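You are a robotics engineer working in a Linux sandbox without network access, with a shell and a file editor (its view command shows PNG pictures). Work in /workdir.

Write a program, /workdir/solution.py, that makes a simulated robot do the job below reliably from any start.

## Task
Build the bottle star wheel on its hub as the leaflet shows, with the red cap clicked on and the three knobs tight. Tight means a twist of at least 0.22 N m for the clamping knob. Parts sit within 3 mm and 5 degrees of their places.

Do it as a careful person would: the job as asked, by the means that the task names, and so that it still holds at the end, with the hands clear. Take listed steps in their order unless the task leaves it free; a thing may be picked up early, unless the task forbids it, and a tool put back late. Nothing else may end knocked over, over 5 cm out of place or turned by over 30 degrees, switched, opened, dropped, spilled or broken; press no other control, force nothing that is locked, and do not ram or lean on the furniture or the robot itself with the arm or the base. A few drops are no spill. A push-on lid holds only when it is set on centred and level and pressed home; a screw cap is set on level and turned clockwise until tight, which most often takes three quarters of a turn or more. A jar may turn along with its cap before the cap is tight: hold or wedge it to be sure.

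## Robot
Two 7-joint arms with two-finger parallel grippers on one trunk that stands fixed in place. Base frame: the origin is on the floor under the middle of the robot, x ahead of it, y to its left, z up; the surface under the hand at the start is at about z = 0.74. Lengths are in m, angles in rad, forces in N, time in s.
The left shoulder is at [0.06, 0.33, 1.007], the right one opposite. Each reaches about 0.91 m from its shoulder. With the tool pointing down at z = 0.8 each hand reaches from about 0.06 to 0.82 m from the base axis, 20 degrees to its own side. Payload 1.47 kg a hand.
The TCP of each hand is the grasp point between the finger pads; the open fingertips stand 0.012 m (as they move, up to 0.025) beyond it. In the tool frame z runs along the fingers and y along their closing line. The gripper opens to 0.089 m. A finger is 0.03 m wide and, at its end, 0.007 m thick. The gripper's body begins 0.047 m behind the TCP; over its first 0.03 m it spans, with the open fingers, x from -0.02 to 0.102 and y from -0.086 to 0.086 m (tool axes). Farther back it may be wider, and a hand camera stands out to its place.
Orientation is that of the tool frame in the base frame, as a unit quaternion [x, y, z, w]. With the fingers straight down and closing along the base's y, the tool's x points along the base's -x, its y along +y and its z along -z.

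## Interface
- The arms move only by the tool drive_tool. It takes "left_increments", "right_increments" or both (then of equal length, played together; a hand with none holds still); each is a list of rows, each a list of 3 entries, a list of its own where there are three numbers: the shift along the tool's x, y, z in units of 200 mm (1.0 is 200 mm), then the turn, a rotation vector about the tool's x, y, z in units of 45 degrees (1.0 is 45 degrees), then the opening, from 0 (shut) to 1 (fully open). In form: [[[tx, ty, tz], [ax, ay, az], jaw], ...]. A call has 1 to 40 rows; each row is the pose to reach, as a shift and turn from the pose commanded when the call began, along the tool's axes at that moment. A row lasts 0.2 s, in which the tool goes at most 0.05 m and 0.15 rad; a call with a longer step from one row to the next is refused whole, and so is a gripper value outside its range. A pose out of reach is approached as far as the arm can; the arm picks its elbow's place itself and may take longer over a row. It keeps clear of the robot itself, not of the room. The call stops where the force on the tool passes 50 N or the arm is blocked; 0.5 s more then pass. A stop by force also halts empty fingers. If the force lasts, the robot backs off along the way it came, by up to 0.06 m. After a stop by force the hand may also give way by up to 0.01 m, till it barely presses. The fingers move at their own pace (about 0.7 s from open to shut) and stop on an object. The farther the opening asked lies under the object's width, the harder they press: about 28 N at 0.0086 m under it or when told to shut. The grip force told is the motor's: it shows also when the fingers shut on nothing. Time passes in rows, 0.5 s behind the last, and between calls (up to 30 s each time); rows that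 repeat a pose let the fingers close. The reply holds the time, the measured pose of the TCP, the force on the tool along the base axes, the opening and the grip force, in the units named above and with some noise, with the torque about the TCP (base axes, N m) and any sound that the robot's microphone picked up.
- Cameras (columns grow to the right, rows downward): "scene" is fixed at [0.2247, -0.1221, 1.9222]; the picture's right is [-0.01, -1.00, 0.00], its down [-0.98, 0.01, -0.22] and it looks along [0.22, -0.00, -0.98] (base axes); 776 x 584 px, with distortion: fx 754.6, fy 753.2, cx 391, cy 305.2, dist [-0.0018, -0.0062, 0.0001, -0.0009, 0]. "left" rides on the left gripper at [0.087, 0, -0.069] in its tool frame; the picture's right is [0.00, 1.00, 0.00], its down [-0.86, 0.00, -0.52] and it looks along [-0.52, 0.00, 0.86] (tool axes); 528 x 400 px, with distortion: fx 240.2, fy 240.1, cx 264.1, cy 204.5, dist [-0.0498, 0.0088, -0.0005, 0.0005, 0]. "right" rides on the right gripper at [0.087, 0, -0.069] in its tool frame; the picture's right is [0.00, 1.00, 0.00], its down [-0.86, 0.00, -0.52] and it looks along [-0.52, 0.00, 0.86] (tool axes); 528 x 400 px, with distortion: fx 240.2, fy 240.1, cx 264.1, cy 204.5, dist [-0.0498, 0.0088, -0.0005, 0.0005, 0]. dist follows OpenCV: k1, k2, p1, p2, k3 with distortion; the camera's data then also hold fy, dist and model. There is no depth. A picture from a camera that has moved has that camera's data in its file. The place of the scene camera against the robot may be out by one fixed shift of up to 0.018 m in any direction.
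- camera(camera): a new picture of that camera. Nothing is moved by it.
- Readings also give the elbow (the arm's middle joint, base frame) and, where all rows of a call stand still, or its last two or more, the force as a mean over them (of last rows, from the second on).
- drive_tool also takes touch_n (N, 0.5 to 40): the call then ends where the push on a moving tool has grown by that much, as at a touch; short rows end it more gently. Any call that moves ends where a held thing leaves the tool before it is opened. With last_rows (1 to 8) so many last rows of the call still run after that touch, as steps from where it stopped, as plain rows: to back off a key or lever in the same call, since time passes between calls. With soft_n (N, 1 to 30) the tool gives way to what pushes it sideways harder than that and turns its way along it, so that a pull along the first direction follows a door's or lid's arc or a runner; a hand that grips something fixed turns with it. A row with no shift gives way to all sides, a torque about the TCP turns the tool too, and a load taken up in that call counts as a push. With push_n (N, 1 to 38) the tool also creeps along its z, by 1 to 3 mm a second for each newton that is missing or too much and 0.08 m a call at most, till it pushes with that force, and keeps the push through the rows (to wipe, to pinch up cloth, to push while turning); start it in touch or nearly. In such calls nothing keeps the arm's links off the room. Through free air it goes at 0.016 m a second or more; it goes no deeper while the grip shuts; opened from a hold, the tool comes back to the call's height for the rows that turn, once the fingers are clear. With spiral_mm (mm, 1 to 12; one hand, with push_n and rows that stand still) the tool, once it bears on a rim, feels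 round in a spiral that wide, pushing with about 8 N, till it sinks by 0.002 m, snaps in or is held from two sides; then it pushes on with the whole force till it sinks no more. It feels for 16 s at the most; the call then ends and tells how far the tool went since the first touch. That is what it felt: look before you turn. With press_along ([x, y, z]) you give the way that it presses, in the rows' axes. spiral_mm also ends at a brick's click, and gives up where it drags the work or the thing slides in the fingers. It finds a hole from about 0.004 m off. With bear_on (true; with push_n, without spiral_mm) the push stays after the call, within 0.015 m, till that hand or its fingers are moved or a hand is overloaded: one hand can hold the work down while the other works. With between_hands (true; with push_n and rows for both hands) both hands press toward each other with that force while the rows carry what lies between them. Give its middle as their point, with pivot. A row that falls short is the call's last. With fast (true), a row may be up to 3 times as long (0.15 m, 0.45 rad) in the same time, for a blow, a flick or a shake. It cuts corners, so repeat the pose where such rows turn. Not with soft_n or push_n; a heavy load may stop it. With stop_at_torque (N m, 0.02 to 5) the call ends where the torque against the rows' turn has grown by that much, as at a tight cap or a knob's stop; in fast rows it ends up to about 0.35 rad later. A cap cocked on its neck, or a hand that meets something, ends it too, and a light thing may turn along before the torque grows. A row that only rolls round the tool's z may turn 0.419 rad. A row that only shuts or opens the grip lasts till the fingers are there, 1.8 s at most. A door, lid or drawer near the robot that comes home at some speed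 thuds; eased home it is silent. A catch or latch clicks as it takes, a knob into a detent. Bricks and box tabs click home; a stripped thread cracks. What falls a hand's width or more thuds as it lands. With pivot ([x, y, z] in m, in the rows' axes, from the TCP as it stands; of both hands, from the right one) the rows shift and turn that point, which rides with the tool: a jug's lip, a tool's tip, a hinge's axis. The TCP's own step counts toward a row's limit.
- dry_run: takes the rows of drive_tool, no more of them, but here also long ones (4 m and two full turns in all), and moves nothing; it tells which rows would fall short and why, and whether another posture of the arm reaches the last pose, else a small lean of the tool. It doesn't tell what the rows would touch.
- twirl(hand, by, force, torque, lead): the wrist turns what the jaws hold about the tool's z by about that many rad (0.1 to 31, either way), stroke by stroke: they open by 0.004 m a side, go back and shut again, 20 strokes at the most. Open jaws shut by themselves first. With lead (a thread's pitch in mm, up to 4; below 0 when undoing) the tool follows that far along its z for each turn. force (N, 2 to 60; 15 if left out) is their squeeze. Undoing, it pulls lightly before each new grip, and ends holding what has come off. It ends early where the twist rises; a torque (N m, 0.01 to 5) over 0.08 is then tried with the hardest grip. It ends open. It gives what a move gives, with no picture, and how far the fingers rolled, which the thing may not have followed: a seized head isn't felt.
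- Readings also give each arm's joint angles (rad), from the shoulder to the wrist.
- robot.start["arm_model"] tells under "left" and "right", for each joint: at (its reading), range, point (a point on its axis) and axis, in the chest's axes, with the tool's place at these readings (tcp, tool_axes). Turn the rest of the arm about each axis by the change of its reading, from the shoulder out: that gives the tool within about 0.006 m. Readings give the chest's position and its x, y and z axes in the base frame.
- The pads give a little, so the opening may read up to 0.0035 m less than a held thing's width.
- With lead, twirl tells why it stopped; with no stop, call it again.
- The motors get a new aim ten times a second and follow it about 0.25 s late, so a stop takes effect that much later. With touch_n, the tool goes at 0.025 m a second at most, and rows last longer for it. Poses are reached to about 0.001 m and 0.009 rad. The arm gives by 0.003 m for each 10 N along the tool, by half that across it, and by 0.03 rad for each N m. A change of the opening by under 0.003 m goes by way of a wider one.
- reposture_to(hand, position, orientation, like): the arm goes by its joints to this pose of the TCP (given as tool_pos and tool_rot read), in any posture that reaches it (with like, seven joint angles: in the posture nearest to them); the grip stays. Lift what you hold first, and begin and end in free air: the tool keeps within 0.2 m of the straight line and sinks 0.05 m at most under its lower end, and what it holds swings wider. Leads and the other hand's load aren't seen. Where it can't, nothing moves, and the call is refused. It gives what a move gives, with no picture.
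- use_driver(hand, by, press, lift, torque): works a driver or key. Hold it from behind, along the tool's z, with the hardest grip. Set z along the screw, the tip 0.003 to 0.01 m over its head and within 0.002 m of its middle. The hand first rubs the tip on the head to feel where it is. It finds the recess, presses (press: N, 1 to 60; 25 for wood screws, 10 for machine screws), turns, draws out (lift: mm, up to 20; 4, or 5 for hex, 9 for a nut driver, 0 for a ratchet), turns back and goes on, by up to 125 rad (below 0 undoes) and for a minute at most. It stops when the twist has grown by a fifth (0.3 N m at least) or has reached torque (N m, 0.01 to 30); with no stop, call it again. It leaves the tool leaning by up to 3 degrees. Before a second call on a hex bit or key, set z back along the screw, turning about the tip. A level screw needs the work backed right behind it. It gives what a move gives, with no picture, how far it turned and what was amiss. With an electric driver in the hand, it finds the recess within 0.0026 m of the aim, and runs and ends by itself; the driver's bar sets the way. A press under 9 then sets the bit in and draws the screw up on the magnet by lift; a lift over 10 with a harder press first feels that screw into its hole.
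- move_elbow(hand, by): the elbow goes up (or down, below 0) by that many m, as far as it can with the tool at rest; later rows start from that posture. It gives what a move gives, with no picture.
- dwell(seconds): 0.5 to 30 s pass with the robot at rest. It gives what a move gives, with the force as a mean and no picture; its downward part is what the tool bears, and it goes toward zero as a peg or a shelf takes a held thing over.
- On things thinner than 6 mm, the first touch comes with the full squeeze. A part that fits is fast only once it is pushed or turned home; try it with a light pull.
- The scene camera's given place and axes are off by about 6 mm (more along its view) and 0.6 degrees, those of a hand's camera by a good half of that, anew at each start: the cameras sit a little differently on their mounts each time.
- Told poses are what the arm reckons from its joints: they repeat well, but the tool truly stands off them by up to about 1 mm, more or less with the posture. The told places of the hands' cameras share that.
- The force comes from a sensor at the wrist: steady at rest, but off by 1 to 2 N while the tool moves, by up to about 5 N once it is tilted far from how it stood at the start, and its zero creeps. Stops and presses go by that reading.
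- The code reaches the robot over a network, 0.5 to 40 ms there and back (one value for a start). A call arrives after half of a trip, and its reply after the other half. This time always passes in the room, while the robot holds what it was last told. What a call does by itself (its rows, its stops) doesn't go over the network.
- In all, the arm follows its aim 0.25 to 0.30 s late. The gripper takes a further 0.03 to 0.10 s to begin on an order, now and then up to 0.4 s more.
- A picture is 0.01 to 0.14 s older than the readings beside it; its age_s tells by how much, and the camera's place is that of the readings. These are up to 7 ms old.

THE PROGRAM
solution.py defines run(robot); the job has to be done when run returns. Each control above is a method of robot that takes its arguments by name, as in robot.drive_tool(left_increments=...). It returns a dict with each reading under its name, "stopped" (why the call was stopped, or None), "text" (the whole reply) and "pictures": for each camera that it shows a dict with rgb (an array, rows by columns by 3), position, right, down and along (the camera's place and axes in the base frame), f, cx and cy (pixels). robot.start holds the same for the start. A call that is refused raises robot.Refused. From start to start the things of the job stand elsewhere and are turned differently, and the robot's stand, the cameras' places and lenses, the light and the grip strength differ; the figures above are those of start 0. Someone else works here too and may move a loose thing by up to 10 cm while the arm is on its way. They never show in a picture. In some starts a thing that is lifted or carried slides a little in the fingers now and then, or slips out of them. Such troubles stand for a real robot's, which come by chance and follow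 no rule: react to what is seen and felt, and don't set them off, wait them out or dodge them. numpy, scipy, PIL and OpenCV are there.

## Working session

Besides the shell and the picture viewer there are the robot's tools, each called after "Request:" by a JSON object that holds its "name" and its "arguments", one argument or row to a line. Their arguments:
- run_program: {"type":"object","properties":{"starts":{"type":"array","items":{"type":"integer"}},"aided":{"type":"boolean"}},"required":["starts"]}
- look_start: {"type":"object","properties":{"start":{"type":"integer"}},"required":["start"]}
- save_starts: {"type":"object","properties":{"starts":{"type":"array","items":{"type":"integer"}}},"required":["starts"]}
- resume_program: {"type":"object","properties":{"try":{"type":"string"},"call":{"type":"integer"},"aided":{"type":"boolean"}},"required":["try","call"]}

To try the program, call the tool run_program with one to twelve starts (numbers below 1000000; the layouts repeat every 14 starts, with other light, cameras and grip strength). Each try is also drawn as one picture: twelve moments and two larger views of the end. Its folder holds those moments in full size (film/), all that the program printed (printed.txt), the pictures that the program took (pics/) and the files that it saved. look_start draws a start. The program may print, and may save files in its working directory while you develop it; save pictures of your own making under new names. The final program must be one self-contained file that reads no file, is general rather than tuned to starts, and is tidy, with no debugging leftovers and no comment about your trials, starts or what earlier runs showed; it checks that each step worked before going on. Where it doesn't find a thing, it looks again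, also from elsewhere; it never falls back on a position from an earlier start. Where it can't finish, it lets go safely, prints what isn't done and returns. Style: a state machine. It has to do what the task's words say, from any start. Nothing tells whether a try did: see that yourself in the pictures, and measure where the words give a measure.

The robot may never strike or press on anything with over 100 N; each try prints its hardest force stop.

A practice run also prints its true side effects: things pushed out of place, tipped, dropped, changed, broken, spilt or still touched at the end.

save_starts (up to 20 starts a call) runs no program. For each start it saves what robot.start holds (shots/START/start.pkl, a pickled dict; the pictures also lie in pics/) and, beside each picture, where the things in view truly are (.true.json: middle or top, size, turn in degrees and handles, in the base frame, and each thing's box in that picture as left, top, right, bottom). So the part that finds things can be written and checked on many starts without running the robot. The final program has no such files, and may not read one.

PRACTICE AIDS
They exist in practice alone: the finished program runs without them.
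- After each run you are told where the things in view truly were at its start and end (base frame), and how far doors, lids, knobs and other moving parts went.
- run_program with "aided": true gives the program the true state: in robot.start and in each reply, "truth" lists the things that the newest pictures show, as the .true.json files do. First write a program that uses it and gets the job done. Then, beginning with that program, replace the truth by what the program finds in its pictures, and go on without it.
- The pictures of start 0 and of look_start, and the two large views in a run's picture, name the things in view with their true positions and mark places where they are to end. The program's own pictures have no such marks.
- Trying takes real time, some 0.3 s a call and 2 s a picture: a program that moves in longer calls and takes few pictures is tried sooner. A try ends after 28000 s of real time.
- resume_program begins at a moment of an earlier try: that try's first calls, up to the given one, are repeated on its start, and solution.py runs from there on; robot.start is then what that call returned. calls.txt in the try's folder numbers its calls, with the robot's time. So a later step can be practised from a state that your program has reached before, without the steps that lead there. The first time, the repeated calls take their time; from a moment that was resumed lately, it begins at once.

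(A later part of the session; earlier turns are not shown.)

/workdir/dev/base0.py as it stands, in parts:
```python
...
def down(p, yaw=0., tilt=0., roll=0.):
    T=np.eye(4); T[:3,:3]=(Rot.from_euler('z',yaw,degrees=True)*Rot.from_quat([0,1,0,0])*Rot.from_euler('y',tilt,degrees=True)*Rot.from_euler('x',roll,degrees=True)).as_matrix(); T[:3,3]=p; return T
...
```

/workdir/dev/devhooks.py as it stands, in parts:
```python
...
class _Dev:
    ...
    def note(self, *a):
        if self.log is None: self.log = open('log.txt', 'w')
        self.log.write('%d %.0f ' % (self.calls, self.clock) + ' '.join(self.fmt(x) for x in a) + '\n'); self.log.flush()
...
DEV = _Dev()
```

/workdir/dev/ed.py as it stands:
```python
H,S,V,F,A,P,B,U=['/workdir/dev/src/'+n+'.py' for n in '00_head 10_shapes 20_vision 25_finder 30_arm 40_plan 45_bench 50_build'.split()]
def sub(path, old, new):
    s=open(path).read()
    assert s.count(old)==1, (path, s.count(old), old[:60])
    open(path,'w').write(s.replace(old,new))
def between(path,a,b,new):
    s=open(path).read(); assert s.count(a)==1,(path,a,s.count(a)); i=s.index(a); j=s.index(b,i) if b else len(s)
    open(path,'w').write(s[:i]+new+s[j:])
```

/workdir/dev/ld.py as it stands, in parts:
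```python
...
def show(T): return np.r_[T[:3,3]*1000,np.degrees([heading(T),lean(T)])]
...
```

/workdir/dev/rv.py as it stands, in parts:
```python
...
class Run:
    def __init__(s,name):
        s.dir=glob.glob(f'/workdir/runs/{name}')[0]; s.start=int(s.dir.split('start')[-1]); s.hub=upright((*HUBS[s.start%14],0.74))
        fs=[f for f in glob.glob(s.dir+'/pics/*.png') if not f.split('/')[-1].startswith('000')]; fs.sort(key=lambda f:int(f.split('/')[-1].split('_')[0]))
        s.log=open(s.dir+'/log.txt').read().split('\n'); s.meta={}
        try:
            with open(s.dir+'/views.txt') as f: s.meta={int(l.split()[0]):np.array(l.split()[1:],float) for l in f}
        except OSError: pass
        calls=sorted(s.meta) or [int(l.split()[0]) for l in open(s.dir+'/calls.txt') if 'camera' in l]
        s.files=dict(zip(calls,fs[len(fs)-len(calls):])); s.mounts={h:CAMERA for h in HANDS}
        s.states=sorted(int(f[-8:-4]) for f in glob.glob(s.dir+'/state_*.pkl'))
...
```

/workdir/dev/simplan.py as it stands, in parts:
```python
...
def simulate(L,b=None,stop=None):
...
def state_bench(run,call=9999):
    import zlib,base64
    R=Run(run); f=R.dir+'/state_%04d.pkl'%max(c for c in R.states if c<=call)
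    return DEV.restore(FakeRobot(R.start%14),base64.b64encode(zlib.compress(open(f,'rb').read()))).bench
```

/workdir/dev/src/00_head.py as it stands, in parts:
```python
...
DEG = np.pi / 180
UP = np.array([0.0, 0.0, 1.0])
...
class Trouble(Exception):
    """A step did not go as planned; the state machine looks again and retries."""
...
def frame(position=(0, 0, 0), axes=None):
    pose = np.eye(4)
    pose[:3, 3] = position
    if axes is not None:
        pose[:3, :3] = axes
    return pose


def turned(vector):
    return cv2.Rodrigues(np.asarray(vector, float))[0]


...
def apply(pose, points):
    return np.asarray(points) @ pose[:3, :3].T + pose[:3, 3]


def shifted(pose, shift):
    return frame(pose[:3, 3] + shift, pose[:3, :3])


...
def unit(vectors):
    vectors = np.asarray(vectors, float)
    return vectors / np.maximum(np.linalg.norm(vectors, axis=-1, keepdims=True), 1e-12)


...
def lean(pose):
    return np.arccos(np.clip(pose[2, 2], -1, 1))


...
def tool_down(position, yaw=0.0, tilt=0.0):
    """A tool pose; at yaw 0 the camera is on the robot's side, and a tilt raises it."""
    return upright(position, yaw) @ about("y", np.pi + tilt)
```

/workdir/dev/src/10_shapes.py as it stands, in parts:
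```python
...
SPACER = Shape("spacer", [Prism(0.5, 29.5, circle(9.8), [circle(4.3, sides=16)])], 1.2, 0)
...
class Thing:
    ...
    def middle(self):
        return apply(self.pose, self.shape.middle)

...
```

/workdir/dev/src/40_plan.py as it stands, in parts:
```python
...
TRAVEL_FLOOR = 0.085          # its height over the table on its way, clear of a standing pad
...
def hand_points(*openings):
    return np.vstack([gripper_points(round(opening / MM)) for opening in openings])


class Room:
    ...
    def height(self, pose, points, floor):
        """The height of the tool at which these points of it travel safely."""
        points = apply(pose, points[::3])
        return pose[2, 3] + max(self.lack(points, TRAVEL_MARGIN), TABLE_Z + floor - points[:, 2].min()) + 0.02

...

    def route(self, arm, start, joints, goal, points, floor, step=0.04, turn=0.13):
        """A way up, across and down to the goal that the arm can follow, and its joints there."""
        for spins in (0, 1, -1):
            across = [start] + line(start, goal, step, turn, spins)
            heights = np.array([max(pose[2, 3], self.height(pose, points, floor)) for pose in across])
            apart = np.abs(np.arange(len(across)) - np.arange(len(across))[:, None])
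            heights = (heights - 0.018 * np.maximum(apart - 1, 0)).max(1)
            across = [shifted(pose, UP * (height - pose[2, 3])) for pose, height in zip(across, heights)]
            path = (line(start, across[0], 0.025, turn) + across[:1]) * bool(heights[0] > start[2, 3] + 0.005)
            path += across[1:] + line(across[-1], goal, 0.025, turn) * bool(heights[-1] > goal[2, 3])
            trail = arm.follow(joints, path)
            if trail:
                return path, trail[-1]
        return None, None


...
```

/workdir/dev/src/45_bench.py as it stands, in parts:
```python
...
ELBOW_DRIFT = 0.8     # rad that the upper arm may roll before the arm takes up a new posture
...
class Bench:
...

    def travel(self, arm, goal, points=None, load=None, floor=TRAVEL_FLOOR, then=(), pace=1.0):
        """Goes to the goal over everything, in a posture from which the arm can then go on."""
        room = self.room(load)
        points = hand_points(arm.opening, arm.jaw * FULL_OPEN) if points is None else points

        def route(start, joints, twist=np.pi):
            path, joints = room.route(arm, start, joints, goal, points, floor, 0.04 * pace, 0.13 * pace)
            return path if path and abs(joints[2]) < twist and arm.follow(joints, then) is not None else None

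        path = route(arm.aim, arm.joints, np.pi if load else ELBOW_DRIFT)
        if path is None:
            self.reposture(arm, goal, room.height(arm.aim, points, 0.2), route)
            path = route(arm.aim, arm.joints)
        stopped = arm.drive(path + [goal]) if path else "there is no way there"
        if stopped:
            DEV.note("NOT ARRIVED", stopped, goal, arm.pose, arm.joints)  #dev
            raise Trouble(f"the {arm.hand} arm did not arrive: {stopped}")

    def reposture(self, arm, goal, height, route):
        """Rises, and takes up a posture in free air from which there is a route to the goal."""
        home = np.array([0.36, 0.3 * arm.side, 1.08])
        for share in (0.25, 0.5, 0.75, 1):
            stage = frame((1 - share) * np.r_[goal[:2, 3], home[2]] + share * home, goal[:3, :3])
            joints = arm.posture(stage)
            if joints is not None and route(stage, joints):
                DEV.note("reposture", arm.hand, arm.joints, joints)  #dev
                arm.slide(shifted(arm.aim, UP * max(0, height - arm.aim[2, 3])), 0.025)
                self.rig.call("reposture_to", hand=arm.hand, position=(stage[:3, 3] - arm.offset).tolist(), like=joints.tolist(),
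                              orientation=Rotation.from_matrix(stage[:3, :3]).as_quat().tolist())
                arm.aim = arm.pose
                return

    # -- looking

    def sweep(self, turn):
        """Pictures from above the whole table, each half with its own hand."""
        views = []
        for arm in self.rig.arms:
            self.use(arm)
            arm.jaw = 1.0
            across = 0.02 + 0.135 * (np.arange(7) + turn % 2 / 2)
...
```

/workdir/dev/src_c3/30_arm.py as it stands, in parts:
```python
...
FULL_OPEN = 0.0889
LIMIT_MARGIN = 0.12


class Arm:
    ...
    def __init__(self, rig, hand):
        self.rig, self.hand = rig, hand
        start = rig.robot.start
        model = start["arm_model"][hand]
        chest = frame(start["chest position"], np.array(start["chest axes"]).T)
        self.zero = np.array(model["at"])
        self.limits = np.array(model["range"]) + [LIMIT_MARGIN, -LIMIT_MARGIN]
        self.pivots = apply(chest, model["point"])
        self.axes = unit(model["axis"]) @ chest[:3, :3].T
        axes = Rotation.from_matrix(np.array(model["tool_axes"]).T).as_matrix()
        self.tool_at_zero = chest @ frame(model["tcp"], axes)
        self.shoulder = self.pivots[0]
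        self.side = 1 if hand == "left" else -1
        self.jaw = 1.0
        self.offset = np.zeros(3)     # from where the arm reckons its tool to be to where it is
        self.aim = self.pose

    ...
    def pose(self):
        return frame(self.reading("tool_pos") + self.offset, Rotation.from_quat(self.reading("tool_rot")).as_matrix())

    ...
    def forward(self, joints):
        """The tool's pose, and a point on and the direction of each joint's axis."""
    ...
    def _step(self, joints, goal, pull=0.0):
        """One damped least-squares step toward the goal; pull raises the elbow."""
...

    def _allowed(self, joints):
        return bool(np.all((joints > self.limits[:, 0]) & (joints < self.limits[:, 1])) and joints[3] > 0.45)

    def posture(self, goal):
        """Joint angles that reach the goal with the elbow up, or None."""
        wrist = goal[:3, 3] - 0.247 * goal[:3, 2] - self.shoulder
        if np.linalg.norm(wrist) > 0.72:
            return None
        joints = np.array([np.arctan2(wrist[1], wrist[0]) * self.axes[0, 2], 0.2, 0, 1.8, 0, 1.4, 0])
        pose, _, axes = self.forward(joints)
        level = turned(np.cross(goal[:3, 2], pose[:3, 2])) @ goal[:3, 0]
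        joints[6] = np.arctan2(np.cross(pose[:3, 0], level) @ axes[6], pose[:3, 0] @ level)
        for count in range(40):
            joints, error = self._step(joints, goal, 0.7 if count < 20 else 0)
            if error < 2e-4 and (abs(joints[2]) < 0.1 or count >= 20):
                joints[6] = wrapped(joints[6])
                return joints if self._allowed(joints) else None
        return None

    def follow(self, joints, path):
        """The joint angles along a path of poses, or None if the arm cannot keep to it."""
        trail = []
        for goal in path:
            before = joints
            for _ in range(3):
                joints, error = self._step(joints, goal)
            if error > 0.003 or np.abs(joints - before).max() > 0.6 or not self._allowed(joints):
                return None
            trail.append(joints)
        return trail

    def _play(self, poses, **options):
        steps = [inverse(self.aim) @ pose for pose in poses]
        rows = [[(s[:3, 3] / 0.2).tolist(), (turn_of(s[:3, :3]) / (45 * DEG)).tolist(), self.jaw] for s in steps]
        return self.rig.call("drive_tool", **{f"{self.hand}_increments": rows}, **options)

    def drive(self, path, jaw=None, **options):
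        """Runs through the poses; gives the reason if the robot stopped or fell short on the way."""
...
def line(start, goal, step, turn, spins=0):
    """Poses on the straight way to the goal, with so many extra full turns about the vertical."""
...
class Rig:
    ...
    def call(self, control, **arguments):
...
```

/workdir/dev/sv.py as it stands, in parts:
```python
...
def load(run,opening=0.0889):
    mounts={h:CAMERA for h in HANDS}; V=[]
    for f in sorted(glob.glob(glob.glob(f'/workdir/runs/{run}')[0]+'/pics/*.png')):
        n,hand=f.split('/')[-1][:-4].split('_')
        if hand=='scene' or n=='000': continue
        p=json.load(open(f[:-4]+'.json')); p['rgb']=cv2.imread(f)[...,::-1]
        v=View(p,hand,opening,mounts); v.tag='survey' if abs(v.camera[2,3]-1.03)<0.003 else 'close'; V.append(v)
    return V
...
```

```bash
cd /workdir; for r in runs/02[01]_*; do grep -H -B1 -E 'MISS' $r/log.txt | grep -E 'MISS|stretched' | sed 's/clock.*//; s/runs\/0//; s/\/log.txt//; s/TEXT drive_tool .*can: //' | cut -c1-150; done | grep -v -E 'start5[35]' | head -44; grep -c stretched runs/02[01]_*/log.txt
```

```text
20_start42-103 187     row 2 (row 2: the arm is stretched; short by 0.012 m and 0.0 rad)'] ['left hand out of reach, approached as far as the arm can'
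20_start42:103 187    MISS [ 0.15 0.7 -35.37 -1.83 0.16 3.47] [ 0.63 1.12 0.53 0.42 -0.33 1.74 -2.11] 
20_start42:121 256    MISS [ 0.74 -0.28 -88.55 1.45 0.73 -0.46] [ 1.3 1.18 0.32 0.46 -0.56 1.53 -1.51] 
20_start47-371 622     row 4 (row 4: the arm is stretched; short by 0.012 m and 0.0 rad)'] ['left hand out of reach, approached as far as the arm can'
20_start47:371 622    MISS [ -0.71 0.71 -11.56 0.12 -0.88 1.07] [ 0.56 1.04 0.02 0.44 -0.02 1.66 1.64] 
20_start52-114 207     row 2 (row 2: the arm is stretched; short by 0.009 m and 0.0 rad)'] ['left hand out of reach, approached as far as the arm can'
20_start52:114 207    MISS [ 0.24 1.23 -81.42 -2.72 -0.42 -1.02] [ 1.17 1.18 -0.59 0.46 0.39 1.67 2.13] 
20_start52:521 916    MISS [-3. 4.3 -0.24 5.11 5.06 5.91] [ 0.35 0.34 0.23 1.84 -0.09 0.96 0.23] 
20_start54-101 155     row 2 (row 2: the arm is stretched; short by 0.013 m and 0.0 rad)'] ['left hand out of reach, approached as far as the arm can'
20_start54:101 155    MISS [ 0.02 1.99 -37.24 -2.58 -3.19 3.11] [ 0.53 1.11 0.52 0.51 -0.41 1.41 -0.36] 
20_start54-399 688     row 1 (row 1: the arm is stretched; short by 0.012 m and 0.0 rad)'] ['right hand out of reach, approached as far as the arm can
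20_start54:399 688    MISS [ -3.45 -1.71 -34.72 -3.32 -4.83 3.69] [ 0.26 1.11 0.52 0.43 -0.5 1.62 -2.24] 
20_start54-403 695     row 2 (row 2: the arm is stretched; short by 0.023 m and 0.0 rad)'] ['right hand out of reach, approached as far as the arm can
20_start54:403 695    MISS [ -0.54 -0.75 -47.42 -0.38 -0.37 -2.38] [ 0.36 1.15 0.05 0.37 -0.07 1.59 -2.32] 
20_start54-484 823     row 1 (row 1: the arm is stretched; short by 0.023 m and 0.0 rad)'] ['right hand out of reach, approached as far as the arm can
20_start54:484 823    MISS [ -1.02 -0.29 -45.44 -0.18 -4.95 -2.99] [ 0.42 1.13 -0.22 0.41 0.17 1.59 -2.37] 
20_start54-488 829     row 2 (row 2: the arm is stretched; short by 0.023 m and 0.0 rad)'] ['right hand out of reach, approached as far as the arm can
20_start54:488 829    MISS [ -0.61 -1.01 -45.94 2.04 -2.96 2.07] [ 0.36 1.13 0.04 0.42 -0.06 1.57 -2.33] 
20_start54-562 947     row 1 (row 1: the arm is stretched; short by 0.01 m and 0.0 rad)'] ['right hand out of reach, approached as far as the arm can'
20_start54:562 947    MISS [ -2.58 -1.99 -31.45 2.73 -10.26 5.18] [ 0.53 1.17 -0.9 0.39 0.79 1.67 -2.49] 
20_start54-566 954     row 2 (row 2: the arm is stretched; short by 0.021 m and 0.0 rad)'] ['right hand out of reach, approached as far as the arm can
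20_start54:566 954    MISS [ -0.85 0.11 -44.62 3.06 -3.18 -0.85] [ 0.36 1.15 0.05 0.38 -0.07 1.59 -2.32] 
20_start54-586 986     row 1 (row 1: the arm is stretched; short by 0.023 m and 0.0 rad)'] ['right hand out of reach, approached as far as the arm can
20_start54:586 986    MISS [ -1.07 -0.88 -44.97 1.98 -3.38 1.79] [ 0.5 1.18 -0.75 0.37 0.67 1.65 -2.46] 
20_start54-590 993     row 2 (row 2: the arm is stretched; short by 0.023 m and 0.0 rad)'] ['right hand out of reach, approached as far as the arm can
20_start54:590 993    MISS [ -0.59 -0.23 -47.13 0.19 0.01 -0.91] [ 0.36 1.15 0.05 0.38 -0.07 1.59 -2.32] 
21_start56-105 191     row 3 (row 3: the arm is stretched; short by 0.025 m and 0.0 rad)'] ['left hand out of reach, approached as far as the arm can'
21_start56:105 191    MISS [ -0.69 1.55 -24.52 -7.98 -4.56 -2.6 ] [ 0.62 1.1 0.56 0.44 -0.34 1.74 -2.1 ] 
21_start56-123 237     row 3 (row 3: the arm is stretched; short by 0.012 m and 0.0 rad)'] ['left hand out of reach, approached as far as the arm can'
21_start56:123 237    MISS [ 0.34 1.48 -79.34 -0.24 -1.6 2.42] [ 1.33 1.21 0.26 0.38 -0.51 1.57 -1.54] 
21_start56:166 320    MISS [-2.73 1.38 -3.09 -1.01 8.04 1.14] [ 0.82 0.99 0.14 0.79 -1.03 1.67 -1.26] 
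21_start56:760 1326    MISS [12.22 20.09 3.3 1.35 -1.61 1.49] [ 0.79 1.23 1.16 1.1 -1.42 1.45 1.25] 
21_start56:772 1350    MISS [ 25.45 155.84 93.55 0.63 2.19 3.27] [ 0.97 0.38 0.35 1.67 -0.43 1.12 -1.48] 
21_start56:773 1352    MISS [ -10.05 82.06 114.14 817.05 85.03 -2583.33] [ 0.97 0.38 0.35 1.68 -0.43 1.12 -1.48] 
21_start56:775 1353    MISS [ 0.07 0. -35. 0. 0. 0. ] [ 0.97 0.38 0.35 1.68 -0.43 1.12 -1.48] 
21_start56:777 1355    MISS [ 25.8 155.8 94.55 -3.32 1.84 2.75] [ 0.97 0.38 0.35 1.68 -0.43 1.12 -1.48] 
21_start56:778 1356    MISS [ -5.84 145.87 87.83 490.47 -181.47 -2052.49] [ 0.97 0.38 0.35 1.68 -0.43 1.12 -1.48] 
21_start56:779 1357    MISS [ -14.06 135.86 88.86 -209.96 -172.04 2087.14] [ 0.97 0.38 0.35 1.68 -0.43 1.12 -1.48] 
21_start56:780 1358    MISS [ 0.1 0. -39.21 0. 0. 0. ] [ 0.97 0.38 0.35 1.68 -0.43 1.12 -1.48] 
21_start68-100 144     row 2 (row 2: the arm is stretched; short by 0.013 m and 0.0 rad)'] ['left hand out of reach, approached as far as the arm can'
21_start68:100 144    MISS [ 0.18 0.75 -36.96 -4.66 -3.68 2.8 ] [ 0.57 1.13 0.44 0.45 -0.33 1.43 -0.38] 
21_start68-350 629     row 7 (row 7: the arm is stretched; short by 0.007 m and 0.0 rad)'] ['left hand out of reach, approached as far as the arm can'
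21_start68:350 629    MISS [ -1.03 0.68 -28.92 0.94 -2.54 -1.36] [ 0.55 1.06 -0.01 0.42 -0.06 1.9 2.88] 
runs/020_start42/log.txt:1
runs/020_start45/log.txt:0
runs/020_start47/log.txt:1
runs/020_start49/log.txt:0
runs/020_start50/log.txt:0
runs/020_start52/log.txt:1
runs/020_start54/log.txt:9
runs/021_start44/log.txt:0
runs/021_start51/log.txt:0
runs/021_start53/log.txt:0
runs/021_start55/log.txt:1
runs/021_start56/log.txt:2
runs/021_start63/log.txt:0
runs/021_start68/log.txt:2
```

```bash
cd /workdir; cp -r dev/src dev/src_c4; python3 - <<'E'
exec(open('/workdir/dev/ed.py').read())
sub(A,'''LIMIT_MARGIN = 0.12
''','''LIMIT_MARGIN = 0.08                                   # rad that each joint keeps off its ends
SPARE = np.array([0.1, 0.1, 0.1, 0, 0.1, 0.1, 0.25])  # what a plan keeps in hand besides, as the posture drifts
HAND_BALLS = np.array([(0, 0, 0, 0.025), (0, 0, -0.247, 0.05), (0.089, 0, -0.08, 0), (0, 0.06, -0.08, 0), (0, -0.06, -0.08, 0)])
OWN_BASE, OTHER_BASE = 0.105, 0.17                    # how far these balls keep off the axes of the arms' bases
''')
sub(A,'''        self.pivots = apply(chest''','''        self.limits[[3, 5], 0] = 0.42, 0.2     # the elbow and the wrist stay bent
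        self.limits[4] = -1.9, 1.9
        self.pivots = apply(chest''')
between(A,'    def _allowed(self, joints):','    def posture(','''    def _excess(self, joints, pose, spare):
        """How far a posture goes beyond the joints' limits, or the hand into the room round a base."""
        balls = apply(pose, HAND_BALLS[:, :3])[:, :2]
        gaps = [np.linalg.norm(balls - arm.shoulder[:2], axis=1) - HAND_BALLS[:, 3] - (OWN_BASE if arm is self else OTHER_BASE)
                for arm in self.rig.arms]
        return np.maximum(np.r_[self.limits[:, 0] + spare - joints, joints + spare - self.limits[:, 1], -5 * np.min(gaps)], 0)

''')
sub(A,'return joints if self._allowed(joints) else None','return None if self._excess(joints, goal, SPARE).any() else joints')
between(A,'    def follow(self','    def _play(','''    def follow(self, joints, path, spare=SPARE):
        """The joint angles along a path of poses, or None if the arm cannot keep to it."""
        trail, allowed = [], self._excess(joints, self.forward(joints)[0], spare)
        allowed += 0.05 * (allowed > 0)
        for goal in path:
            before = joints
            for _ in range(3):
                joints, error = self._step(joints, goal)
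            if error > 0.003 or np.abs(joints - before).max() > 0.6 or (self._excess(joints, goal, spare) > allowed).any():
                return None
            trail.append(joints)
        return trail

    def eased(self, pose, straight=True):
        """The nearest pose in the middle of the arm's reach; if straight, with the fingers straight down."""
        out = pose[:2, 3] - self.shoulder[:2]
        spot = self.shoulder[:2] + unit(out) * np.clip(np.linalg.norm(out), 0.33, 0.48)
        swing = unit(np.cross(UP, pose[:3, 2])) * (np.pi - lean(pose)) * straight
        return frame((*spot, pose[2, 3]), turned(swing) @ pose[:3, :3])

''')
between(P,'    def route(self','            heights = np.array([max','''    def route(self, arm, start, joints, goal, points, floor, pace=1.0, spare=SPARE):
        """A way up, across and down to the goal that the arm can follow, and its joints there."""
        step, turn = 0.04 * pace, 0.13 * pace
        for detour, spins in product((False, True), (0, 1, -1)):
            stops = [start] + line(start, goal, 0.1 if detour else step, 0.5 if detour else turn, spins)
            stops = [start, *(arm.eased(stop, floor > 0) for stop in stops), goal] if detour else stops
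            across = [start] + [pose for pair in zip(stops, stops[1:]) for pose in line(*pair, 1.01 * step, 1.01 * turn)]
''')
sub(P,'            trail = arm.follow(joints, path)\n            if trail:','            trail = arm.follow(joints, path, spare)\n            if trail:')
between(B,'    def travel(self','    # -- looking','''    def travel(self, arm, goal, points=None, load=None, floor=TRAVEL_FLOOR, then=(), pace=1.0):
        """Goes to the goal over everything, in a posture from which the arm can then go on."""
        room = self.room(load)
        points = hand_points(arm.opening, arm.jaw * FULL_OPEN) if points is None else points

        def route(start, joints, spare=0, twist=np.pi):
            path, joints = room.route(arm, start, joints, goal, points, floor, pace, spare)
            return path if path and abs(joints[2]) < twist and arm.follow(joints, then, spare) is not None else None

        if abs(arm.joints[2]) > ELBOW_DRIFT / 2 and abs(arm.joints[1]) > 0.3:
            self.rig.call("move_elbow", hand=arm.hand, by=0.3)
        path = route(arm.aim, arm.joints, 0, np.pi if load else ELBOW_DRIFT)
        if path is None and floor > 0:
            free = arm.eased(arm.aim)
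            free[2, 3] = room.height(free, points, 0.2)
            arm.drive(room.route(arm, arm.aim, arm.joints, free, points, floor, pace, 0)[0] or [shifted(arm.aim, UP * 0.025)])
            self.reposture(arm, goal, route)
            path = route(arm.aim, arm.joints)
        stopped = arm.drive(path + [goal]) if path else "there is no way there"
        if stopped:
            DEV.note("NOT ARRIVED", stopped, goal, arm.pose, arm.joints)  #dev
            raise Trouble(f"the {arm.hand} arm did not arrive: {stopped}")

    def reposture(self, arm, goal, route):
        """Takes up a posture in free air from which there is a route to the goal."""
        home = tool_down((0.36, 0.3 * arm.side, 0), 120 * DEG * arm.side)
        for stage in (arm.eased(goal, False), arm.eased(goal), arm.eased(arm.aim), home):
            stage[2, 3] = 1.06
            joints = arm.posture(stage)
            if joints is not None and route(stage, joints, SPARE / 3):
                DEV.note("reposture", arm.hand, arm.joints, joints)  #dev
                with suppress(Trouble):
                    self.rig.call("reposture_to", hand=arm.hand, position=(stage[:3, 3] - arm.offset).tolist(),
                                  orientation=Rotation.from_matrix(stage[:3, :3]).as_quat().tolist(), like=joints.tolist())
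                    arm.aim = arm.pose
                    return

''')
E
cat > dev/t53.py <<'E'
_n=__name__; __name__='x'; exec(open('/workdir/dev/simplan.py').read())
b=state_bench('021_start53',466); L=b.rig.arms[0]
for t in b.things:
    if t.loose: print(t.shape.name,show(t.pose).round(),'%.2f'%t.merit,end='; ')
sp=[t for t in b.things if t.loose and t.shape is SPACER][0]
for z in (0.783,0.83,0.87,0.9):
    for yaw in (0,60,120,180,240):
        g=tool_down((*sp.middle[:2],z),yaw*DEG); L.limits[3,1]+=1; j=L.posture(g); L.limits[3,1]-=1; print(z,yaw,j)
E
python3 dev/t53.py
```

```text
star plate [482. 165. 758.  26.   0.] 0.82; clamp disc [ 405. -558.  740.   52.    0.] 0.74; pad [ 354. -248.  739.  -26.    0.] 0.65; pad [466. 375. 739. -10.   0.] 0.70; pad [340. 169. 740. -50.   0.] 0.54; pad [ 222.  206.  739. -175.    0.] 0.66; pad [259. 414. 740. 177.   0.] 0.69; pad [337. 393. 740.  97.   0.] 0.78; red cap [ 335. -407.  740.    2.    0.] 0.84; washer [280. -70. 759. -18.   0.] 0.67; washer [ 279. -123.  758.   -0.    0.] 0.70; washer [280. -17. 759.   0.   0.] 0.58; knob [372.  41. 740.  16.   0.] 0.56; knob [335. 116. 740.  51.   0.] 0.60; spacer [275. -70. 755. -90.  90.] 0.32; knob [ 258. -249.  748.    1.    0.] 0.68; 0.783 0 [ 1.05  0.28  0.    2.28 -0.    0.58 -2.09]
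0.783 60 [ 1.05  0.28  0.    2.28 -0.    0.58 -1.05]
0.783 120 [ 1.05  0.28  0.    2.28 -0.    0.58  0.  ]
0.783 180 [ 1.05  0.28  0.    2.28 -0.    0.58  1.05]
0.783 240 [ 1.05  0.28  0.    2.28 -0.    0.58  2.1 ]
0.83 0 [ 1.05  0.18  0.    2.25 -0.    0.71 -2.09]
0.83 60 [ 1.05  0.18  0.    2.25 -0.    0.71 -1.05]
0.83 120 [ 1.05  0.18  0.    2.25 -0.    0.71  0.  ]
0.83 180 [ 1.05  0.18  0.    2.25 -0.    0.71  1.05]
0.83 240 [ 1.05  0.18  0.    2.25 -0.    0.71  2.1 ]
0.87 0 [ 1.05  0.1   0.    2.22 -0.    0.82 -2.09]
0.87 60 [ 1.05  0.1   0.    2.22 -0.    0.82 -1.05]
0.87 120 [ 1.05  0.1   0.    2.22 -0.    0.82  0.  ]
0.87 180 [ 1.05  0.1   0.    2.22 -0.    0.82  1.05]
0.87 240 [ 1.05  0.1   0.    2.22 -0.    0.82  2.1 ]
0.9 0 [ 1.05  0.05  0.    2.18 -0.    0.91 -2.09]
0.9 60 [ 1.05  0.05  0.    2.18 -0.    0.91 -1.05]
0.9 120 [ 1.05  0.05  0.    2.18 -0.    0.91  0.  ]
0.9 180 [ 1.05  0.05  0.    2.18 -0.    0.91  1.05]
0.9 240 [ 1.05  0.05  0.    2.18 -0.    0.91  2.1 ]
```

```bash
cd /workdir; cat > dev/t53.py <<'E'
_n=__name__; __name__='x'; exec(open('/workdir/dev/simplan.py').read())
b=state_bench('021_start53',351); L=b.rig.arms[0]
for z in (0.783,0.83,0.87,0.9):
    for yaw in (0,90,180):
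        g=tool_down((0.228,0.279,z),yaw*DEG); L.limits[3,1]+=1; j=L.posture(g); L.limits[3,1]-=1; print(z,yaw,j)
simulate(11,b)
E
python3 dev/t53.py; grep -E '^(129|279) [0-9]+ KNOWN (knob|spacer)' runs/021_start53/log.txt; python3 - <<'E'
import json,glob
for f in glob.glob('/workdir/shots/11/pics/*.true.json'):
    d=json.load(open(f)); d=d if isinstance(d,list) else d.get('things',d)
    print([(t['name'],t['centre'],t.get('tilt')) for t in d if 'knob' in t['name'] or 'spacer' in t['name']])
E
```

```text
0.783 0 None
0.783 90 [ 0.29 -0.81  0.    3.27 -0.    0.68 -1.28]
0.783 180 [ 0.29 -0.81 -0.    3.27 -0.    0.68  0.29]
0.83 0 None
0.83 90 [ 0.29 -1.07  0.    3.2  -0.    1.01 -1.28]
0.83 180 [ 0.29 -1.07 -0.    3.2  -0.    1.01  0.29]
0.87 0 None
0.87 90 [ 0.29 -1.16  0.    3.11 -0.    1.19 -1.28]
0.87 180 [ 0.29 -1.16 -0.    3.11 -0.    1.19  0.29]
0.9 0 None
0.9 90 [ 0.29 -1.18  0.    3.03 -0.    1.29 -1.28]
0.9 180 [ 0.29 -1.18 -0.    3.03 -0.    1.29  0.29]
11 L:pad[0>0 w25 tilt 15>15 [22 21] to [ 43 -28]] FAIL there is no way to fit a spacer[array([228., 279., 740.,   4.,   0.])] 3 4s
129 255 KNOWN spacer [258.9 50.5 747.7 2. 0. ] 0.694
129 255 KNOWN spacer [ 238. -180.8 739.3 -5.9 0. ] 0.629
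129 255 KNOWN knob [367.3 -94.7 739.7 16.3 0. ] 0.463
129 255 KNOWN knob [335.4 115.6 739.9 -8.9 0. ] 0.606
129 255 KNOWN spacer [227.9 279.8 740.1 -12.3 0. ] 0.703
129 255 KNOWN knob [205.3 165.9 759.6 177.4 90. ] 0.395
279 543 KNOWN spacer [259. 50.3 747.8 2.9 0. ] 0.649
279 543 KNOWN spacer [ 238.5 -181. 739.9 -0.3 0. ] 0.679
279 543 KNOWN knob [372.4 40. 739.7 16. 0. ] 0.522
279 543 KNOWN knob [335.1 115.7 740. -8.9 0. ] 0.544
279 543 KNOWN spacer [228.1 279.4 740.1 4.4 0. ] 0.661
279 543 KNOWN knob [ 258.4 -248.8 747.9 1.1 0. ] 0.597
[('spacer', [0.26, 0.051, 0.763], 0), ('spacer', [0.239, -0.181, 0.755], 0), ('clamping knob', [0.336, 0.116, 0.76], 0), ('clamping knob', [0.368, -0.095, 0.76], 0)]
[('spacer', [0.26, 0.051, 0.763], 0), ('spacer', [0.239, -0.181, 0.755], 0), ('clamping knob', [0.336, 0.116, 0.76], 0), ('clamping knob', [0.368, -0.095, 0.76], 0)]
[('spacer', [0.26, 0.051, 0.763], 0), ('spacer', [0.239, -0.181, 0.755], 0), ('clamping knob', [0.336, 0.116, 0.76], 0), ('clamping knob', [0.368, -0.095, 0.76], 0)]
```

```bash
cd /workdir; cat dev/replay.py; for r in runs/019_* runs/02[01]_*; do python3 - $r <<'E'
import sys,re
L=open(sys.argv[1]+'/log.txt').read().split('\n'); n=int(sys.argv[1].split('start')[1])
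end=next((i for i,l in enumerate(L) if '== choose' in l),len(L)); L=L[:end]
f=lambda l:re.sub(r'\.\d+ ',' ',' '.join(l.split()[3:-1]))+' '+l.split()[-1][:4]
print(n%14,sys.argv[1][5:],'sv',sum('== survey' in l for l in L),'t',L[-1].split()[1],'EX',[f(l) for l in L if ' examine ' in l and 'spot' not in l],'spots',sum('examine spot' in l for l in L),'LOW',[f(l) for l in L if 'KNOWN' in l and float(l.split()[-1])<0.5 and 'hub' not in l][-4:])
E
done
```

```text
# offline replay of the survey's finder on a run's sweep pictures
exec(open('/workdir/dev/rv.py').read())
import resource,re
def rss(): return resource.getrusage(resource.RUSAGE_SELF).ru_maxrss//1024
def nums(l): return [np.array(x.split(),float) for x in re.findall(r'\[([^\]]*)\]',l)]
def sweep_views(R):
    """sweep views with mounts and offsets from the log, and the hub"""
    first=R.lines(' large ')[0][0]; V=[R.view(c) for c in R.files if c<=first]
    for c,l in R.lines('calibrated'): R.mounts[l.split()[3]]=nudged(CAMERA,nums(l)[0]*1e-3)
    seen={l.split()[4]:nums(l)[0][:3]*1e-3 for c,l in R.lines('hub seen')}; hub=np.r_[np.mean(list(seen.values()),0)[:2],0.74]
    for v in V: v.tool=shifted(v.tool,hub-seen.get(v.hand,hub))
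    return V,Thing(HUB,upright(hub))
def large_of(V,hub):
    F=Finder(V,[hub]); things=[hub]
    for sh in (PLATE,PLATE,DISC,RAIL,TRAY,RISER,RISER):
        P,m=F.large(sh)
        if m>0.35: things.append(Thing(sh,P,sh not in FIXTURES,m)); F.explain(things[-1])
    return F,things
if __name__=='__main__':
  for name in sys.argv[1:]:
    R=Run(name); V,hub=sweep_views(R); t0=time.time(); F,things=large_of(V,hub)
    top,wall=F.ground(hub.middle)
    things+=F.gather(SMALL,cv2.dilate(np.uint8(top),round_brush(4))>0)
    print(name,rss(),'%.0fs'%(time.time()-t0),' '.join('%s:%.2f'%(t.shape.name[:3],t.merit) for t in things),flush=True)
    pickle.dump(([(t.shape.name,t.pose,t.loose,t.merit) for t in things],top,wall),open(f'/workdir/dev/cache/r_{name}.pkl','wb'))
0 019_start28 sv 1 t 273 EX ['pad [341 102 750. 0 62.8] 0.47', 'red cap [ 296 -352 744 2 18.3] 0.81', 'knob [ 517 -354 782 136 138.8] 0.46', 'knob [ 522 -325 747 94 72.3] 0.45'] spots 0 LOW ['knob [638 -47 739 2 0. ] 0.42', 'knob [ 516 -354 781 136 136.7] 0.48', 'knob [ 522 -322 745 -156. 68.8] 0.35']
3 019_start31 sv 1 t 164 EX [] spots 0 LOW []
7 019_start35 sv 1 t 225 EX ['pad [ 391 232 751. -176 85. ] 0.56', 'knob [647 -84 754 64. 87.4] 0.42'] spots 0 LOW ['pad [ 365 183 756 -178 95. ] 0.45', 'knob [ 647 -84 754 -117. 90.8] 0.39']
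8 019_start36 sv 1 t 172 EX [] spots 0 LOW []
11 019_start39 sv 1 t 160 EX [] spots 0 LOW ['riser [525 170 740. -0 0. ] 0.47', 'knob [ 258 -249 745. 48 0. ] 0.42']
12 019_start40 sv 1 t 213 EX ['spacer [461 -23 751 179 95.6] 0.40', 'knob [ 907 -798 740 -73 55.4] 0.36'] spots 1 LOW ['knob [828 -79 741 27 0. ] 0.34']
13 019_start41 sv 1 t 223 EX ['pad [354 122 748 104 89.2] 0.56'] spots 0 LOW ['spacer [ 685 -220 739 -5 0. ] 0.47']
0 020_start42 sv 1 t 286 EX ['pad [336 171 772 -69 117.6] 0.46', 'red cap [ 296 -352 744 1 19.6] 0.89', 'knob [ 516 -353 781. 70 136.9] 0.66', 'knob [ 521 -323 747. -141 71.4] 0.53'] spots 0 LOW []
3 020_start45 sv 1 t 161 EX [] spots 0 LOW []
5 020_start47 sv 1 t 216 EX ['knob [729. 67 780 147 180. ] 0.62'] spots 0 LOW ['knob [ 539 -134 740 2 0. ] 0.49']
7 020_start49 sv 1 t 224 EX ['pad [ 391. 232 750 -177 85. ] 0.47', 'knob [647. -85 755. 73 90. ] 0.49'] spots 0 LOW []
8 020_start50 sv 1 t 162 EX [] spots 0 LOW []
10 020_start52 sv 1 t 240 EX ['knob [ 438 -235 780 -168 180. ] 0.59', 'knob [426 150 753 11 90. ] 0.45', 'knob [ 493. -164 782. -157 180. ] 0.62'] spots 0 LOW []
12 020_start54 sv 1 t 203 EX ['spacer [ 461 -23 754 -108 100.3] 0.46'] spots 0 LOW ['spacer [663 275 737 2. 0. ] 0.47', 'knob [505 95 739 22 0. ] 0.44', 'spacer [462. -24 750 95 90. ] 0.39']
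2 021_start44 sv 1 t 198 EX ['pad [436 307 750 52 90. ] 0.71'] spots 0 LOW []
9 021_start51 sv 2 t 328 EX [] spots 0 LOW []
11 021_start53 sv 1 t 255 EX ['knob [202 247 742 -15 65.4] 0.35'] spots 2 LOW ['riser [524 170. 740. 0 0. ] 0.44', 'knob [367 -94 739 16 0. ] 0.46', 'knob [205 165 759 177 90. ] 0.39']
13 021_start55 sv 1 t 224 EX ['pad [355 122 749 61 90. ] 0.63'] spots 0 LOW []
0 021_start56 sv 1 t 267 EX ['pad [333. 177. 755 0 90. ] 0.47', 'red cap [ 296 -353 744 0 19.1] 0.86', 'knob [ 516 -355 781. 70 136.9] 0.62', 'knob [ 521 -325 746 -141 71.6] 0.48'] spots 0 LOW ['knob [ 521 -325 746 -145 70.7] 0.47']
7 021_start63 sv 1 t 224 EX ['pad [ 390 232 750 -176 84.9] 0.53', 'knob [646 -86 756. 73 90. ] 0.54'] spots 0 LOW []
12 021_start68 sv 1 t 192 EX ['spacer [461 -24 749 -83 90. ] 0.49'] spots 0 LOW []Traceback (most recent call last):
  File "<stdin>", line 5, in <module>
IndexError: list index out of range
Traceback (most recent call last):
  File "<stdin>", line 5, in <module>
IndexError: list index out of range
```

```bash
cd /workdir; cat dev/src/20_vision.py
```

```text
# ---------------------------------------------------------------- pictures

CAMERA = frame((0.0868, 0, -0.0691), np.array([(0, 1, 0), (-0.8559, 0, -0.5171), (-0.5171, 0, 0.8559)]).T)
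CHROMA = 2.0      # weight of a step in colour against a step in brightness
HUES = {"green": (-0.91, -0.42), "orange": (0.76, -0.65), "blue": (-0.55, 0.84),
        "red": (0.95, -0.31), "brass": (0.45, -0.89), "wood": (0.60, -0.80)}
PAINTS = ("unseen", "red", "orange", "brass", "wood", "green", "blue", "slate", "bright", "dark", "grey")


def fingertip(opening):
    """How far the fingertips stand beyond the TCP."""
    return np.sqrt(0.055 ** 2 - (opening / 2 - 0.009) ** 2) - 0.030


def gripper_boxes(opening):
    """The hand as boxes along the tool's axes: rows of middle and half size, fingers first."""
    tip, inner = fingertip(opening), opening / 2
    boxes = []
    for side in (1, -1):
        for width, y0, y1, z0, z1 in ((0.0155, 0, 0.007, -0.011, 0), (0.016, 0, 0.014, -0.046, -0.011),
                                      (0.014, 0.002, 0.024, -0.058, -0.044), (0.009, 0, 0.038, -0.070, -0.054),
                                      (0.009, 0, 0.048, -0.095, -0.064)):
            boxes.append((0, side * (inner + (y0 + y1) / 2), tip + (z0 + z1) / 2, width, (y1 - y0) / 2, (z1 - z0) / 2))
    boxes += [(0, 0, -0.061, 0.026, 0.052, 0.015), (0, 0, -0.13, 0.038, 0.054, 0.055),
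              (0, 0, -0.24, 0.05, 0.05, 0.06), (-0.045, 0, -0.098, 0.012, 0.02, 0.02),
              (0.088, 0, -0.079, 0.02, 0.02, 0.021), (0.055, 0, -0.105, 0.02, 0.008, 0.02)]
    return np.array(boxes)


class View:
    """One picture of a hand camera, with the pose that the tool had."""

    def __init__(self, picture, hand, opening, mounts, offset=0):
        self.hand, self.opening, self.mounts = hand, opening, mounts
        axes = np.array([picture["right"], picture["down"], picture["along"]]).T
        self.tool = frame(np.add(picture["position"], offset), Rotation.from_matrix(axes).as_matrix()) @ inverse(CAMERA)
        self.focal = np.array([picture["f"], picture.get("fy", picture["f"])])
        self.centre = np.array([picture["cx"], picture["cy"]])
        self.lens = np.asarray(picture.get("dist", np.zeros(5)), float)
        self.rgb = np.ascontiguousarray(picture["rgb"])
        self.size = np.array(self.rgb.shape[1::-1])
        tones = cv2.cvtColor(self.rgb, cv2.COLOR_RGB2YCrCb).astype(np.float32)
        tones[..., 1:] = (tones[..., 1:] - 128) * CHROMA
        self.tones = cv2.GaussianBlur(tones, (0, 0), 0.7)
        self.clear = self._clear_of_hand()

    @property
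    def camera(self):
        return self.tool @ self.mounts[self.hand]

    def _pixels(self, local):
        depth = np.maximum(local[..., 2], 1e-3)
        x, y = np.clip(local[..., 0] / depth, -2, 2), np.clip(local[..., 1] / depth, -2, 2)
        k1, k2, p1, p2, k3 = self.lens
        r2 = x * x + y * y
        gain = 1 + r2 * (k1 + r2 * (k2 + r2 * k3))
        bent = np.stack([x * gain + 2 * p1 * x * y + p2 * (r2 + 2 * x * x),
                         y * gain + p1 * (r2 + 2 * y * y) + 2 * p2 * x * y], -1)
        return bent * self.focal + self.centre

    def project(self, points):
        return self._pixels(apply(inverse(self.camera), points))

    def rays(self, pixels):
        matrix = np.array([(self.focal[0], 0, self.centre[0]), (0, self.focal[1], self.centre[1]), (0, 0, 1)])
        flat = cv2.undistortPoints(np.asarray(pixels, float).reshape(-1, 1, 2), matrix, self.lens)[:, 0]
        return np.c_[flat, np.ones(len(flat))] @ self.camera[:3, :3].T

    def at_height(self, pixels, height):
        rays, eye = self.rays(pixels), self.camera[:3, 3]
        return eye + rays * (height - eye[2]) / np.minimum(rays[:, 2:], -1e-3)

    def _clear_of_hand(self):
        clear = np.ones(self.size[::-1], np.uint8)
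        signs = np.array([(x, y, z) for x in (-1, 1) for y in (-1, 1) for z in (-1, 1)])
        for box in gripper_boxes(self.opening)[:11]:
            corners = apply(inverse(self.mounts[self.hand]), box[:3] + signs * (box[3:] + 1 * MM))
            hull = cv2.convexHull(self._pixels(corners).astype(np.int32))
            cv2.fillConvexPoly(clear, hull, 0)
        clear[[0, -1]] = 0
        clear[:, [0, -1]] = 0
        return cv2.erode(clear, np.ones((5, 5), np.uint8))

    def sample(self, image, pixels, how=cv2.INTER_LINEAR):
        flat = pixels.reshape(-1, 2).astype(np.float32)
        rows = np.zeros((-(-len(flat) // 1024) * 1024 or 1024, 2), np.float32)
        rows[:len(flat)] = flat
        values = cv2.remap(image, rows.reshape(-1, 1024, 2), None, how, borderMode=cv2.BORDER_REPLICATE)
        return values.reshape(-1, *image.shape[2:])[:len(flat)].reshape(*pixels.shape[:-1], *image.shape[2:])

    def sees(self, pixels):
        return self.sample(self.clear, pixels, cv2.INTER_NEAREST) > 0

    @cached_property
    def paints(self):
        """Each pixel's number in PAINTS, with the grey of the table as the white balance."""
        rgb = cv2.GaussianBlur(self.rgb.astype(np.float32), (0, 0), 0.8)
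        some = rgb[self.clear > 0][::7]
        top = some.max(1)
        grey = some[(top - some.min(1) < 0.25 * top) & (top > 30) & (top < 150)]
        balance = np.median(grey, 0) if len(grey) > 100 else np.float32(85)
        hue, depth, value = cv2.split(cv2.cvtColor(rgb / balance, cv2.COLOR_RGB2HSV))
        vivid = (depth > 0.25) & (depth * value > 0.15)
        tests = [self.clear == 0, vivid & ((hue < 13) | (hue > 330)),
                 vivid & (hue < np.minimum(22 + 20 * depth, 36)) & (depth > 0.45),
                 vivid & (hue > 43) & (hue < 75) & (depth > 0.5), vivid & (hue < 75), vivid & (hue < 180),
                 vivid & (depth > 0.42), (hue > 190) & (hue < 250) & (depth > 0.14) & (depth * value > 0.09),
                 value > 1.45, value < 0.58]
        return np.select(tests, range(len(tests)), len(tests)).astype(np.uint8)

    def painted(self, *names):
        return np.isin(self.paints, [PAINTS.index(name) for name in names])

    def _steps(self):
        """How clear a step runs through each pixel, in each of eight directions."""
        level = np.sqrt((cv2.blur(self.tones[..., 0], (7, 7)) + 10) / 100)
        right, down = (cv2.Sobel(self.tones, -1, *order, scale=0.125) for order in ((1, 0), (0, 1)))
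        across = [np.linalg.norm(np.float32(np.cos(a)) * right + np.float32(np.sin(a)) * down, axis=2) / level
                  for a in np.arange(8) * np.pi / 8]
        inner = cv2.erode(self.clear, np.ones((3, 3), np.uint8))
        return [np.clip((across[k] - 0.7 * across[k - 4] - 1.5) / 6, 0, 1) * inner for k in range(8)]

    @cached_property
    def edges(self):
        """How clear a step runs through each pixel, in per cent."""
        return np.uint8(100 * np.max(self._steps(), 0))

    @cached_property
    def guides(self):
        """The steps in per cent, widened and set against the clutter round them, for a coarse search."""
        wide = (cv2.GaussianBlur(cv2.dilate(step, np.ones((3, 3))), (0, 0), 1) for step in self._steps())
        return np.array([np.int8(100 * step - 70 * cv2.blur(step, (17, 17))) for step in wide])


# ---------------------------------------------------------------- fitting a model to edges

def hidden_by(things, points, eye):
    """Which points are hidden from the eye by any of the things."""
    hidden = np.zeros(len(points), bool)
    if not len(points):
        return hidden
    target = points.mean(0)
    spread = np.linalg.norm(points - target, axis=1).max()
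    for thing in things:
        offset, ray = thing.middle - target, eye - target
        share = np.clip(offset @ ray / (ray @ ray), 0, 1)
        if np.linalg.norm(offset - share * ray) < thing.shape.reach + spread:
            back = inverse(thing.pose)
            hidden |= thing.shape.hides(apply(back, points), apply(back, eye))
    return hidden


class Outline:
    """The edges of a shape that show in a view, and the steps in the picture near each."""

    def __init__(self, shape, pose, view, others=(), reach=0):
        self.view, self.shape = view, shape
        eye = apply(inverse(pose), view.camera[:3, 3])
        rows = shape.edges
        sight = unit(eye - rows[:, :3])
        first, second = (rows[:, 6:9] * sight).sum(1), (rows[:, 9:12] * sight).sum(1)
        rim = first * second < 0
        showing = rim | ((rows[:, 12] > 0) & (np.minimum(first, second) > 0.12))
        rows, rim, sight = rows[showing], rim[showing], sight[showing]
        outward = unit(rows[:, 6:9] + rows[:, 9:12])
        showing = ~shape.hides(rows[:, :3] + 0.1 * MM * outward, eye)
        points = apply(pose, rows[:, :3])
        pixels = view.project(points)
        along = view.project(apply(pose, rows[:, :3] + MM * rows[:, 3:6])) - pixels
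        across = view.project(apply(pose, rows[:, :3] + MM * outward)) - pixels
        scale = view.focal[0] * MM / np.linalg.norm(eye)
        showing &= view.sees(pixels) & (np.linalg.norm(along, axis=1) > 0.25 * scale)
        showing[showing] = ~hidden_by(others, points[showing], view.camera[:3, 3])
        along = unit(along[showing])
        normals = np.c_[along[:, 1], -along[:, 0]]
        self.normals = normals * np.where((normals * across[showing]).sum(1) < 0, -1, 1)[:, None]
        self.points, self.pixels = rows[showing, :3], pixels[showing]
        if reach:
            side = unit(np.cross(rows[showing, 3:6], sight[showing]))
            side *= np.sign((side * outward[showing]).sum(1))[:, None]
            beyond = self.points + side * 2.0 * MM / scale - 0.3 * sight[showing] * np.linalg.norm(eye)
            self.border = rim[showing] & ~shape.hides(beyond, eye)
            self._find_steps(along, shape.colour, reach)

    def _find_steps(self, along, colour, reach):
        """The three best steps across each edge: their offsets in pixels and their strengths."""
        offsets = np.arange(-reach - 1.5, reach + 1.6, 0.5)
        line = self.pixels[:, None] + offsets[:, None] * self.normals[:, None]
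        tones = sum(self.view.sample(self.view.tones, line + k * along[:, None]) for k in (-1, 0, 1)) / 3
        change = (tones[:, 2:] - tones[:, :-2])
        level = np.sqrt((tones[..., 0].mean(1, keepdims=True) + 10) / 100)
        strength = np.linalg.norm(change, axis=2) / level
        if colour:
            fading = -(change[..., 1:] @ np.array(HUES[colour])) / level
            leaving = strength * np.clip(fading / 2.5, 0, 1)
            strength = np.where(self.border[:, None], leaving, strength)
        strength *= self.view.sees(line[:, 1:-1])
        left, middle, right = strength[:, :-2], strength[:, 1:-1], strength[:, 2:]
        peaks = np.where((middle > left) & (middle >= right), middle, 0)
        best = np.argsort(-peaks, axis=1)[:, :3]
        left, middle, right, self.strengths = (np.take_along_axis(a, best, 1) for a in (left, middle, right, peaks))
        self.offsets = offsets[2:-2][best] + 0.25 * (left - right) / np.minimum(left - 2 * middle + right, -1e-6)

    def match(self, pose, width):
        """Residual in pixels and weight of each edge point at this pose."""
        moved = ((self.view.project(apply(pose, self.points)) - self.pixels) * self.normals).sum(1)
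        residuals = self.offsets - moved[:, None]
        quality = np.clip((self.strengths - 2.0) / 8.0, 0, 1) * (1 + 0.3 * np.clip(self.strengths / 40, 0, 1)) / 1.3
        weights = quality / (1 + (residuals / width) ** 2) ** 2
        best = weights.argmax(1)[:, None]
        return np.take_along_axis(residuals, best, 1)[:, 0], np.take_along_axis(weights, best, 1)[:, 0]

    def slopes(self, pose):
        """Pixels across each edge per metre that its point moves."""
        camera = self.view.camera
        local = apply(inverse(camera) @ pose, self.points)
        depth = local[:, 2:]
        flat = np.c_[self.normals, -(self.normals * local[:, :2] / depth).sum(1)]
        return flat * self.view.focal[0] / depth @ camera[:3, :3].T

    def equations(self, pose, width):
        """Normal equations for the twist of the shape, allowing for the arm's error and a blurred size."""
        residuals, weights = self.match(pose, width)
        slopes = self.slopes(pose)
        jacobian = np.c_[slopes, np.cross(self.points @ pose[:3, :3].T, slopes)]
        weights = weights / (1 + weights.sum() / 150) / 0.4 ** 2
        matrix = jacobian.T @ (jacobian * weights[:, None])
        depth = np.r_[apply(pose, self.shape.middle) - self.view.camera[:3, 3], 0, 0, 0] * 0.3 * MM / self.shape.reach
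        spread = np.diag(np.array([0.15 * MM] * 3 + [0.001] * 3) ** 2) + np.outer(depth, depth)
        soften = np.linalg.inv(np.eye(6) + matrix @ spread)
        return soften @ matrix, soften @ jacobian.T @ (residuals * weights)


def doubt(shift, tilt, spin=None, height=None):
    """How firmly a fit is tied to its first pose, from spreads in mm and degrees."""
    spreads = [shift * MM, shift * MM, (height or shift) * MM, tilt * DEG, tilt * DEG, (spin or tilt) * DEG]
    return np.diag(1 / np.array(spreads) ** 2)


def fit(shape, pose, views, others=(), prior=None, reaches=(6, 3, 2)):
    """Refines a pose on the edges in the views; gives the pose and the share of edges found."""
    start = pose
    prior = doubt(15, 20) if prior is None else prior
    for reach in reaches:
        outlines = [Outline(shape, pose, view, others, reach) for view in views]
        outlines = [o for o in outlines if len(o.points) > 5]
        for width in (reach, reach * 0.6, reach * 0.4, reach * 0.4):
            matrix, vector = prior.copy(), prior @ twist_to(pose, start)
            for outline in outlines:
                part = outline.equations(pose, width)
                matrix, vector = matrix + part[0], vector + part[1]
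            pose = nudged(pose, np.linalg.solve(matrix, vector))
    return pose, agreement(outlines, pose)


def agreement(outlines, pose):
    weights = [o.match(pose, 1.5)[1] for o in outlines]
    return sum(w.sum() for w in weights) / (sum(len(w) for w in weights) + 10)


def calibrate(shape, pose, views, others=()):
    """Finds how the cameras really sit on the hands from views of one thing at rest."""
    mounts = views[0].mounts
    hands = sorted({view.hand for view in views})
    size = 6 + 6 * len(hands)
    for reach in (9, 6, 3, 2, 2):
        outlines = [Outline(shape, pose, view, others, reach) for view in views]
        for width in (reach, reach * 0.6, reach * 0.4):
            matrix, vector = np.zeros((size, size)), np.zeros(size)
            matrix[:6, :6] = doubt(20, 20)
            for outline in outlines:
                view, k = outline.view, 6 + 6 * hands.index(outline.view.hand)
                axes, arm = view.tool[:3, :3], pose[:3, 3] - view.camera[:3, 3]
                link = np.zeros((6, size))
                link[:, :6] = np.eye(6)
                link[:3, k:k + 3] = link[3:, k + 3:k + 6] = -axes
                link[:3, k + 3:k + 6] = np.cross(arm, axes.T).T
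                part = outline.equations(pose, width)
                matrix, vector = matrix + link.T @ part[0] @ link, vector + link.T @ part[1]
            for k, hand in zip(range(6, size, 6), hands):
                matrix[k:k + 6, k:k + 6] += doubt(3, 0.4)
                vector[k:k + 6] += doubt(3, 0.4) @ twist_to(mounts[hand], CAMERA)
            step = np.linalg.solve(matrix, vector)
            pose = nudged(pose, step[:6])
            for k, hand in zip(range(6, size, 6), hands):
                mounts[hand] = nudged(mounts[hand], step[k:k + 6])
    return pose, agreement(outlines, pose)
```

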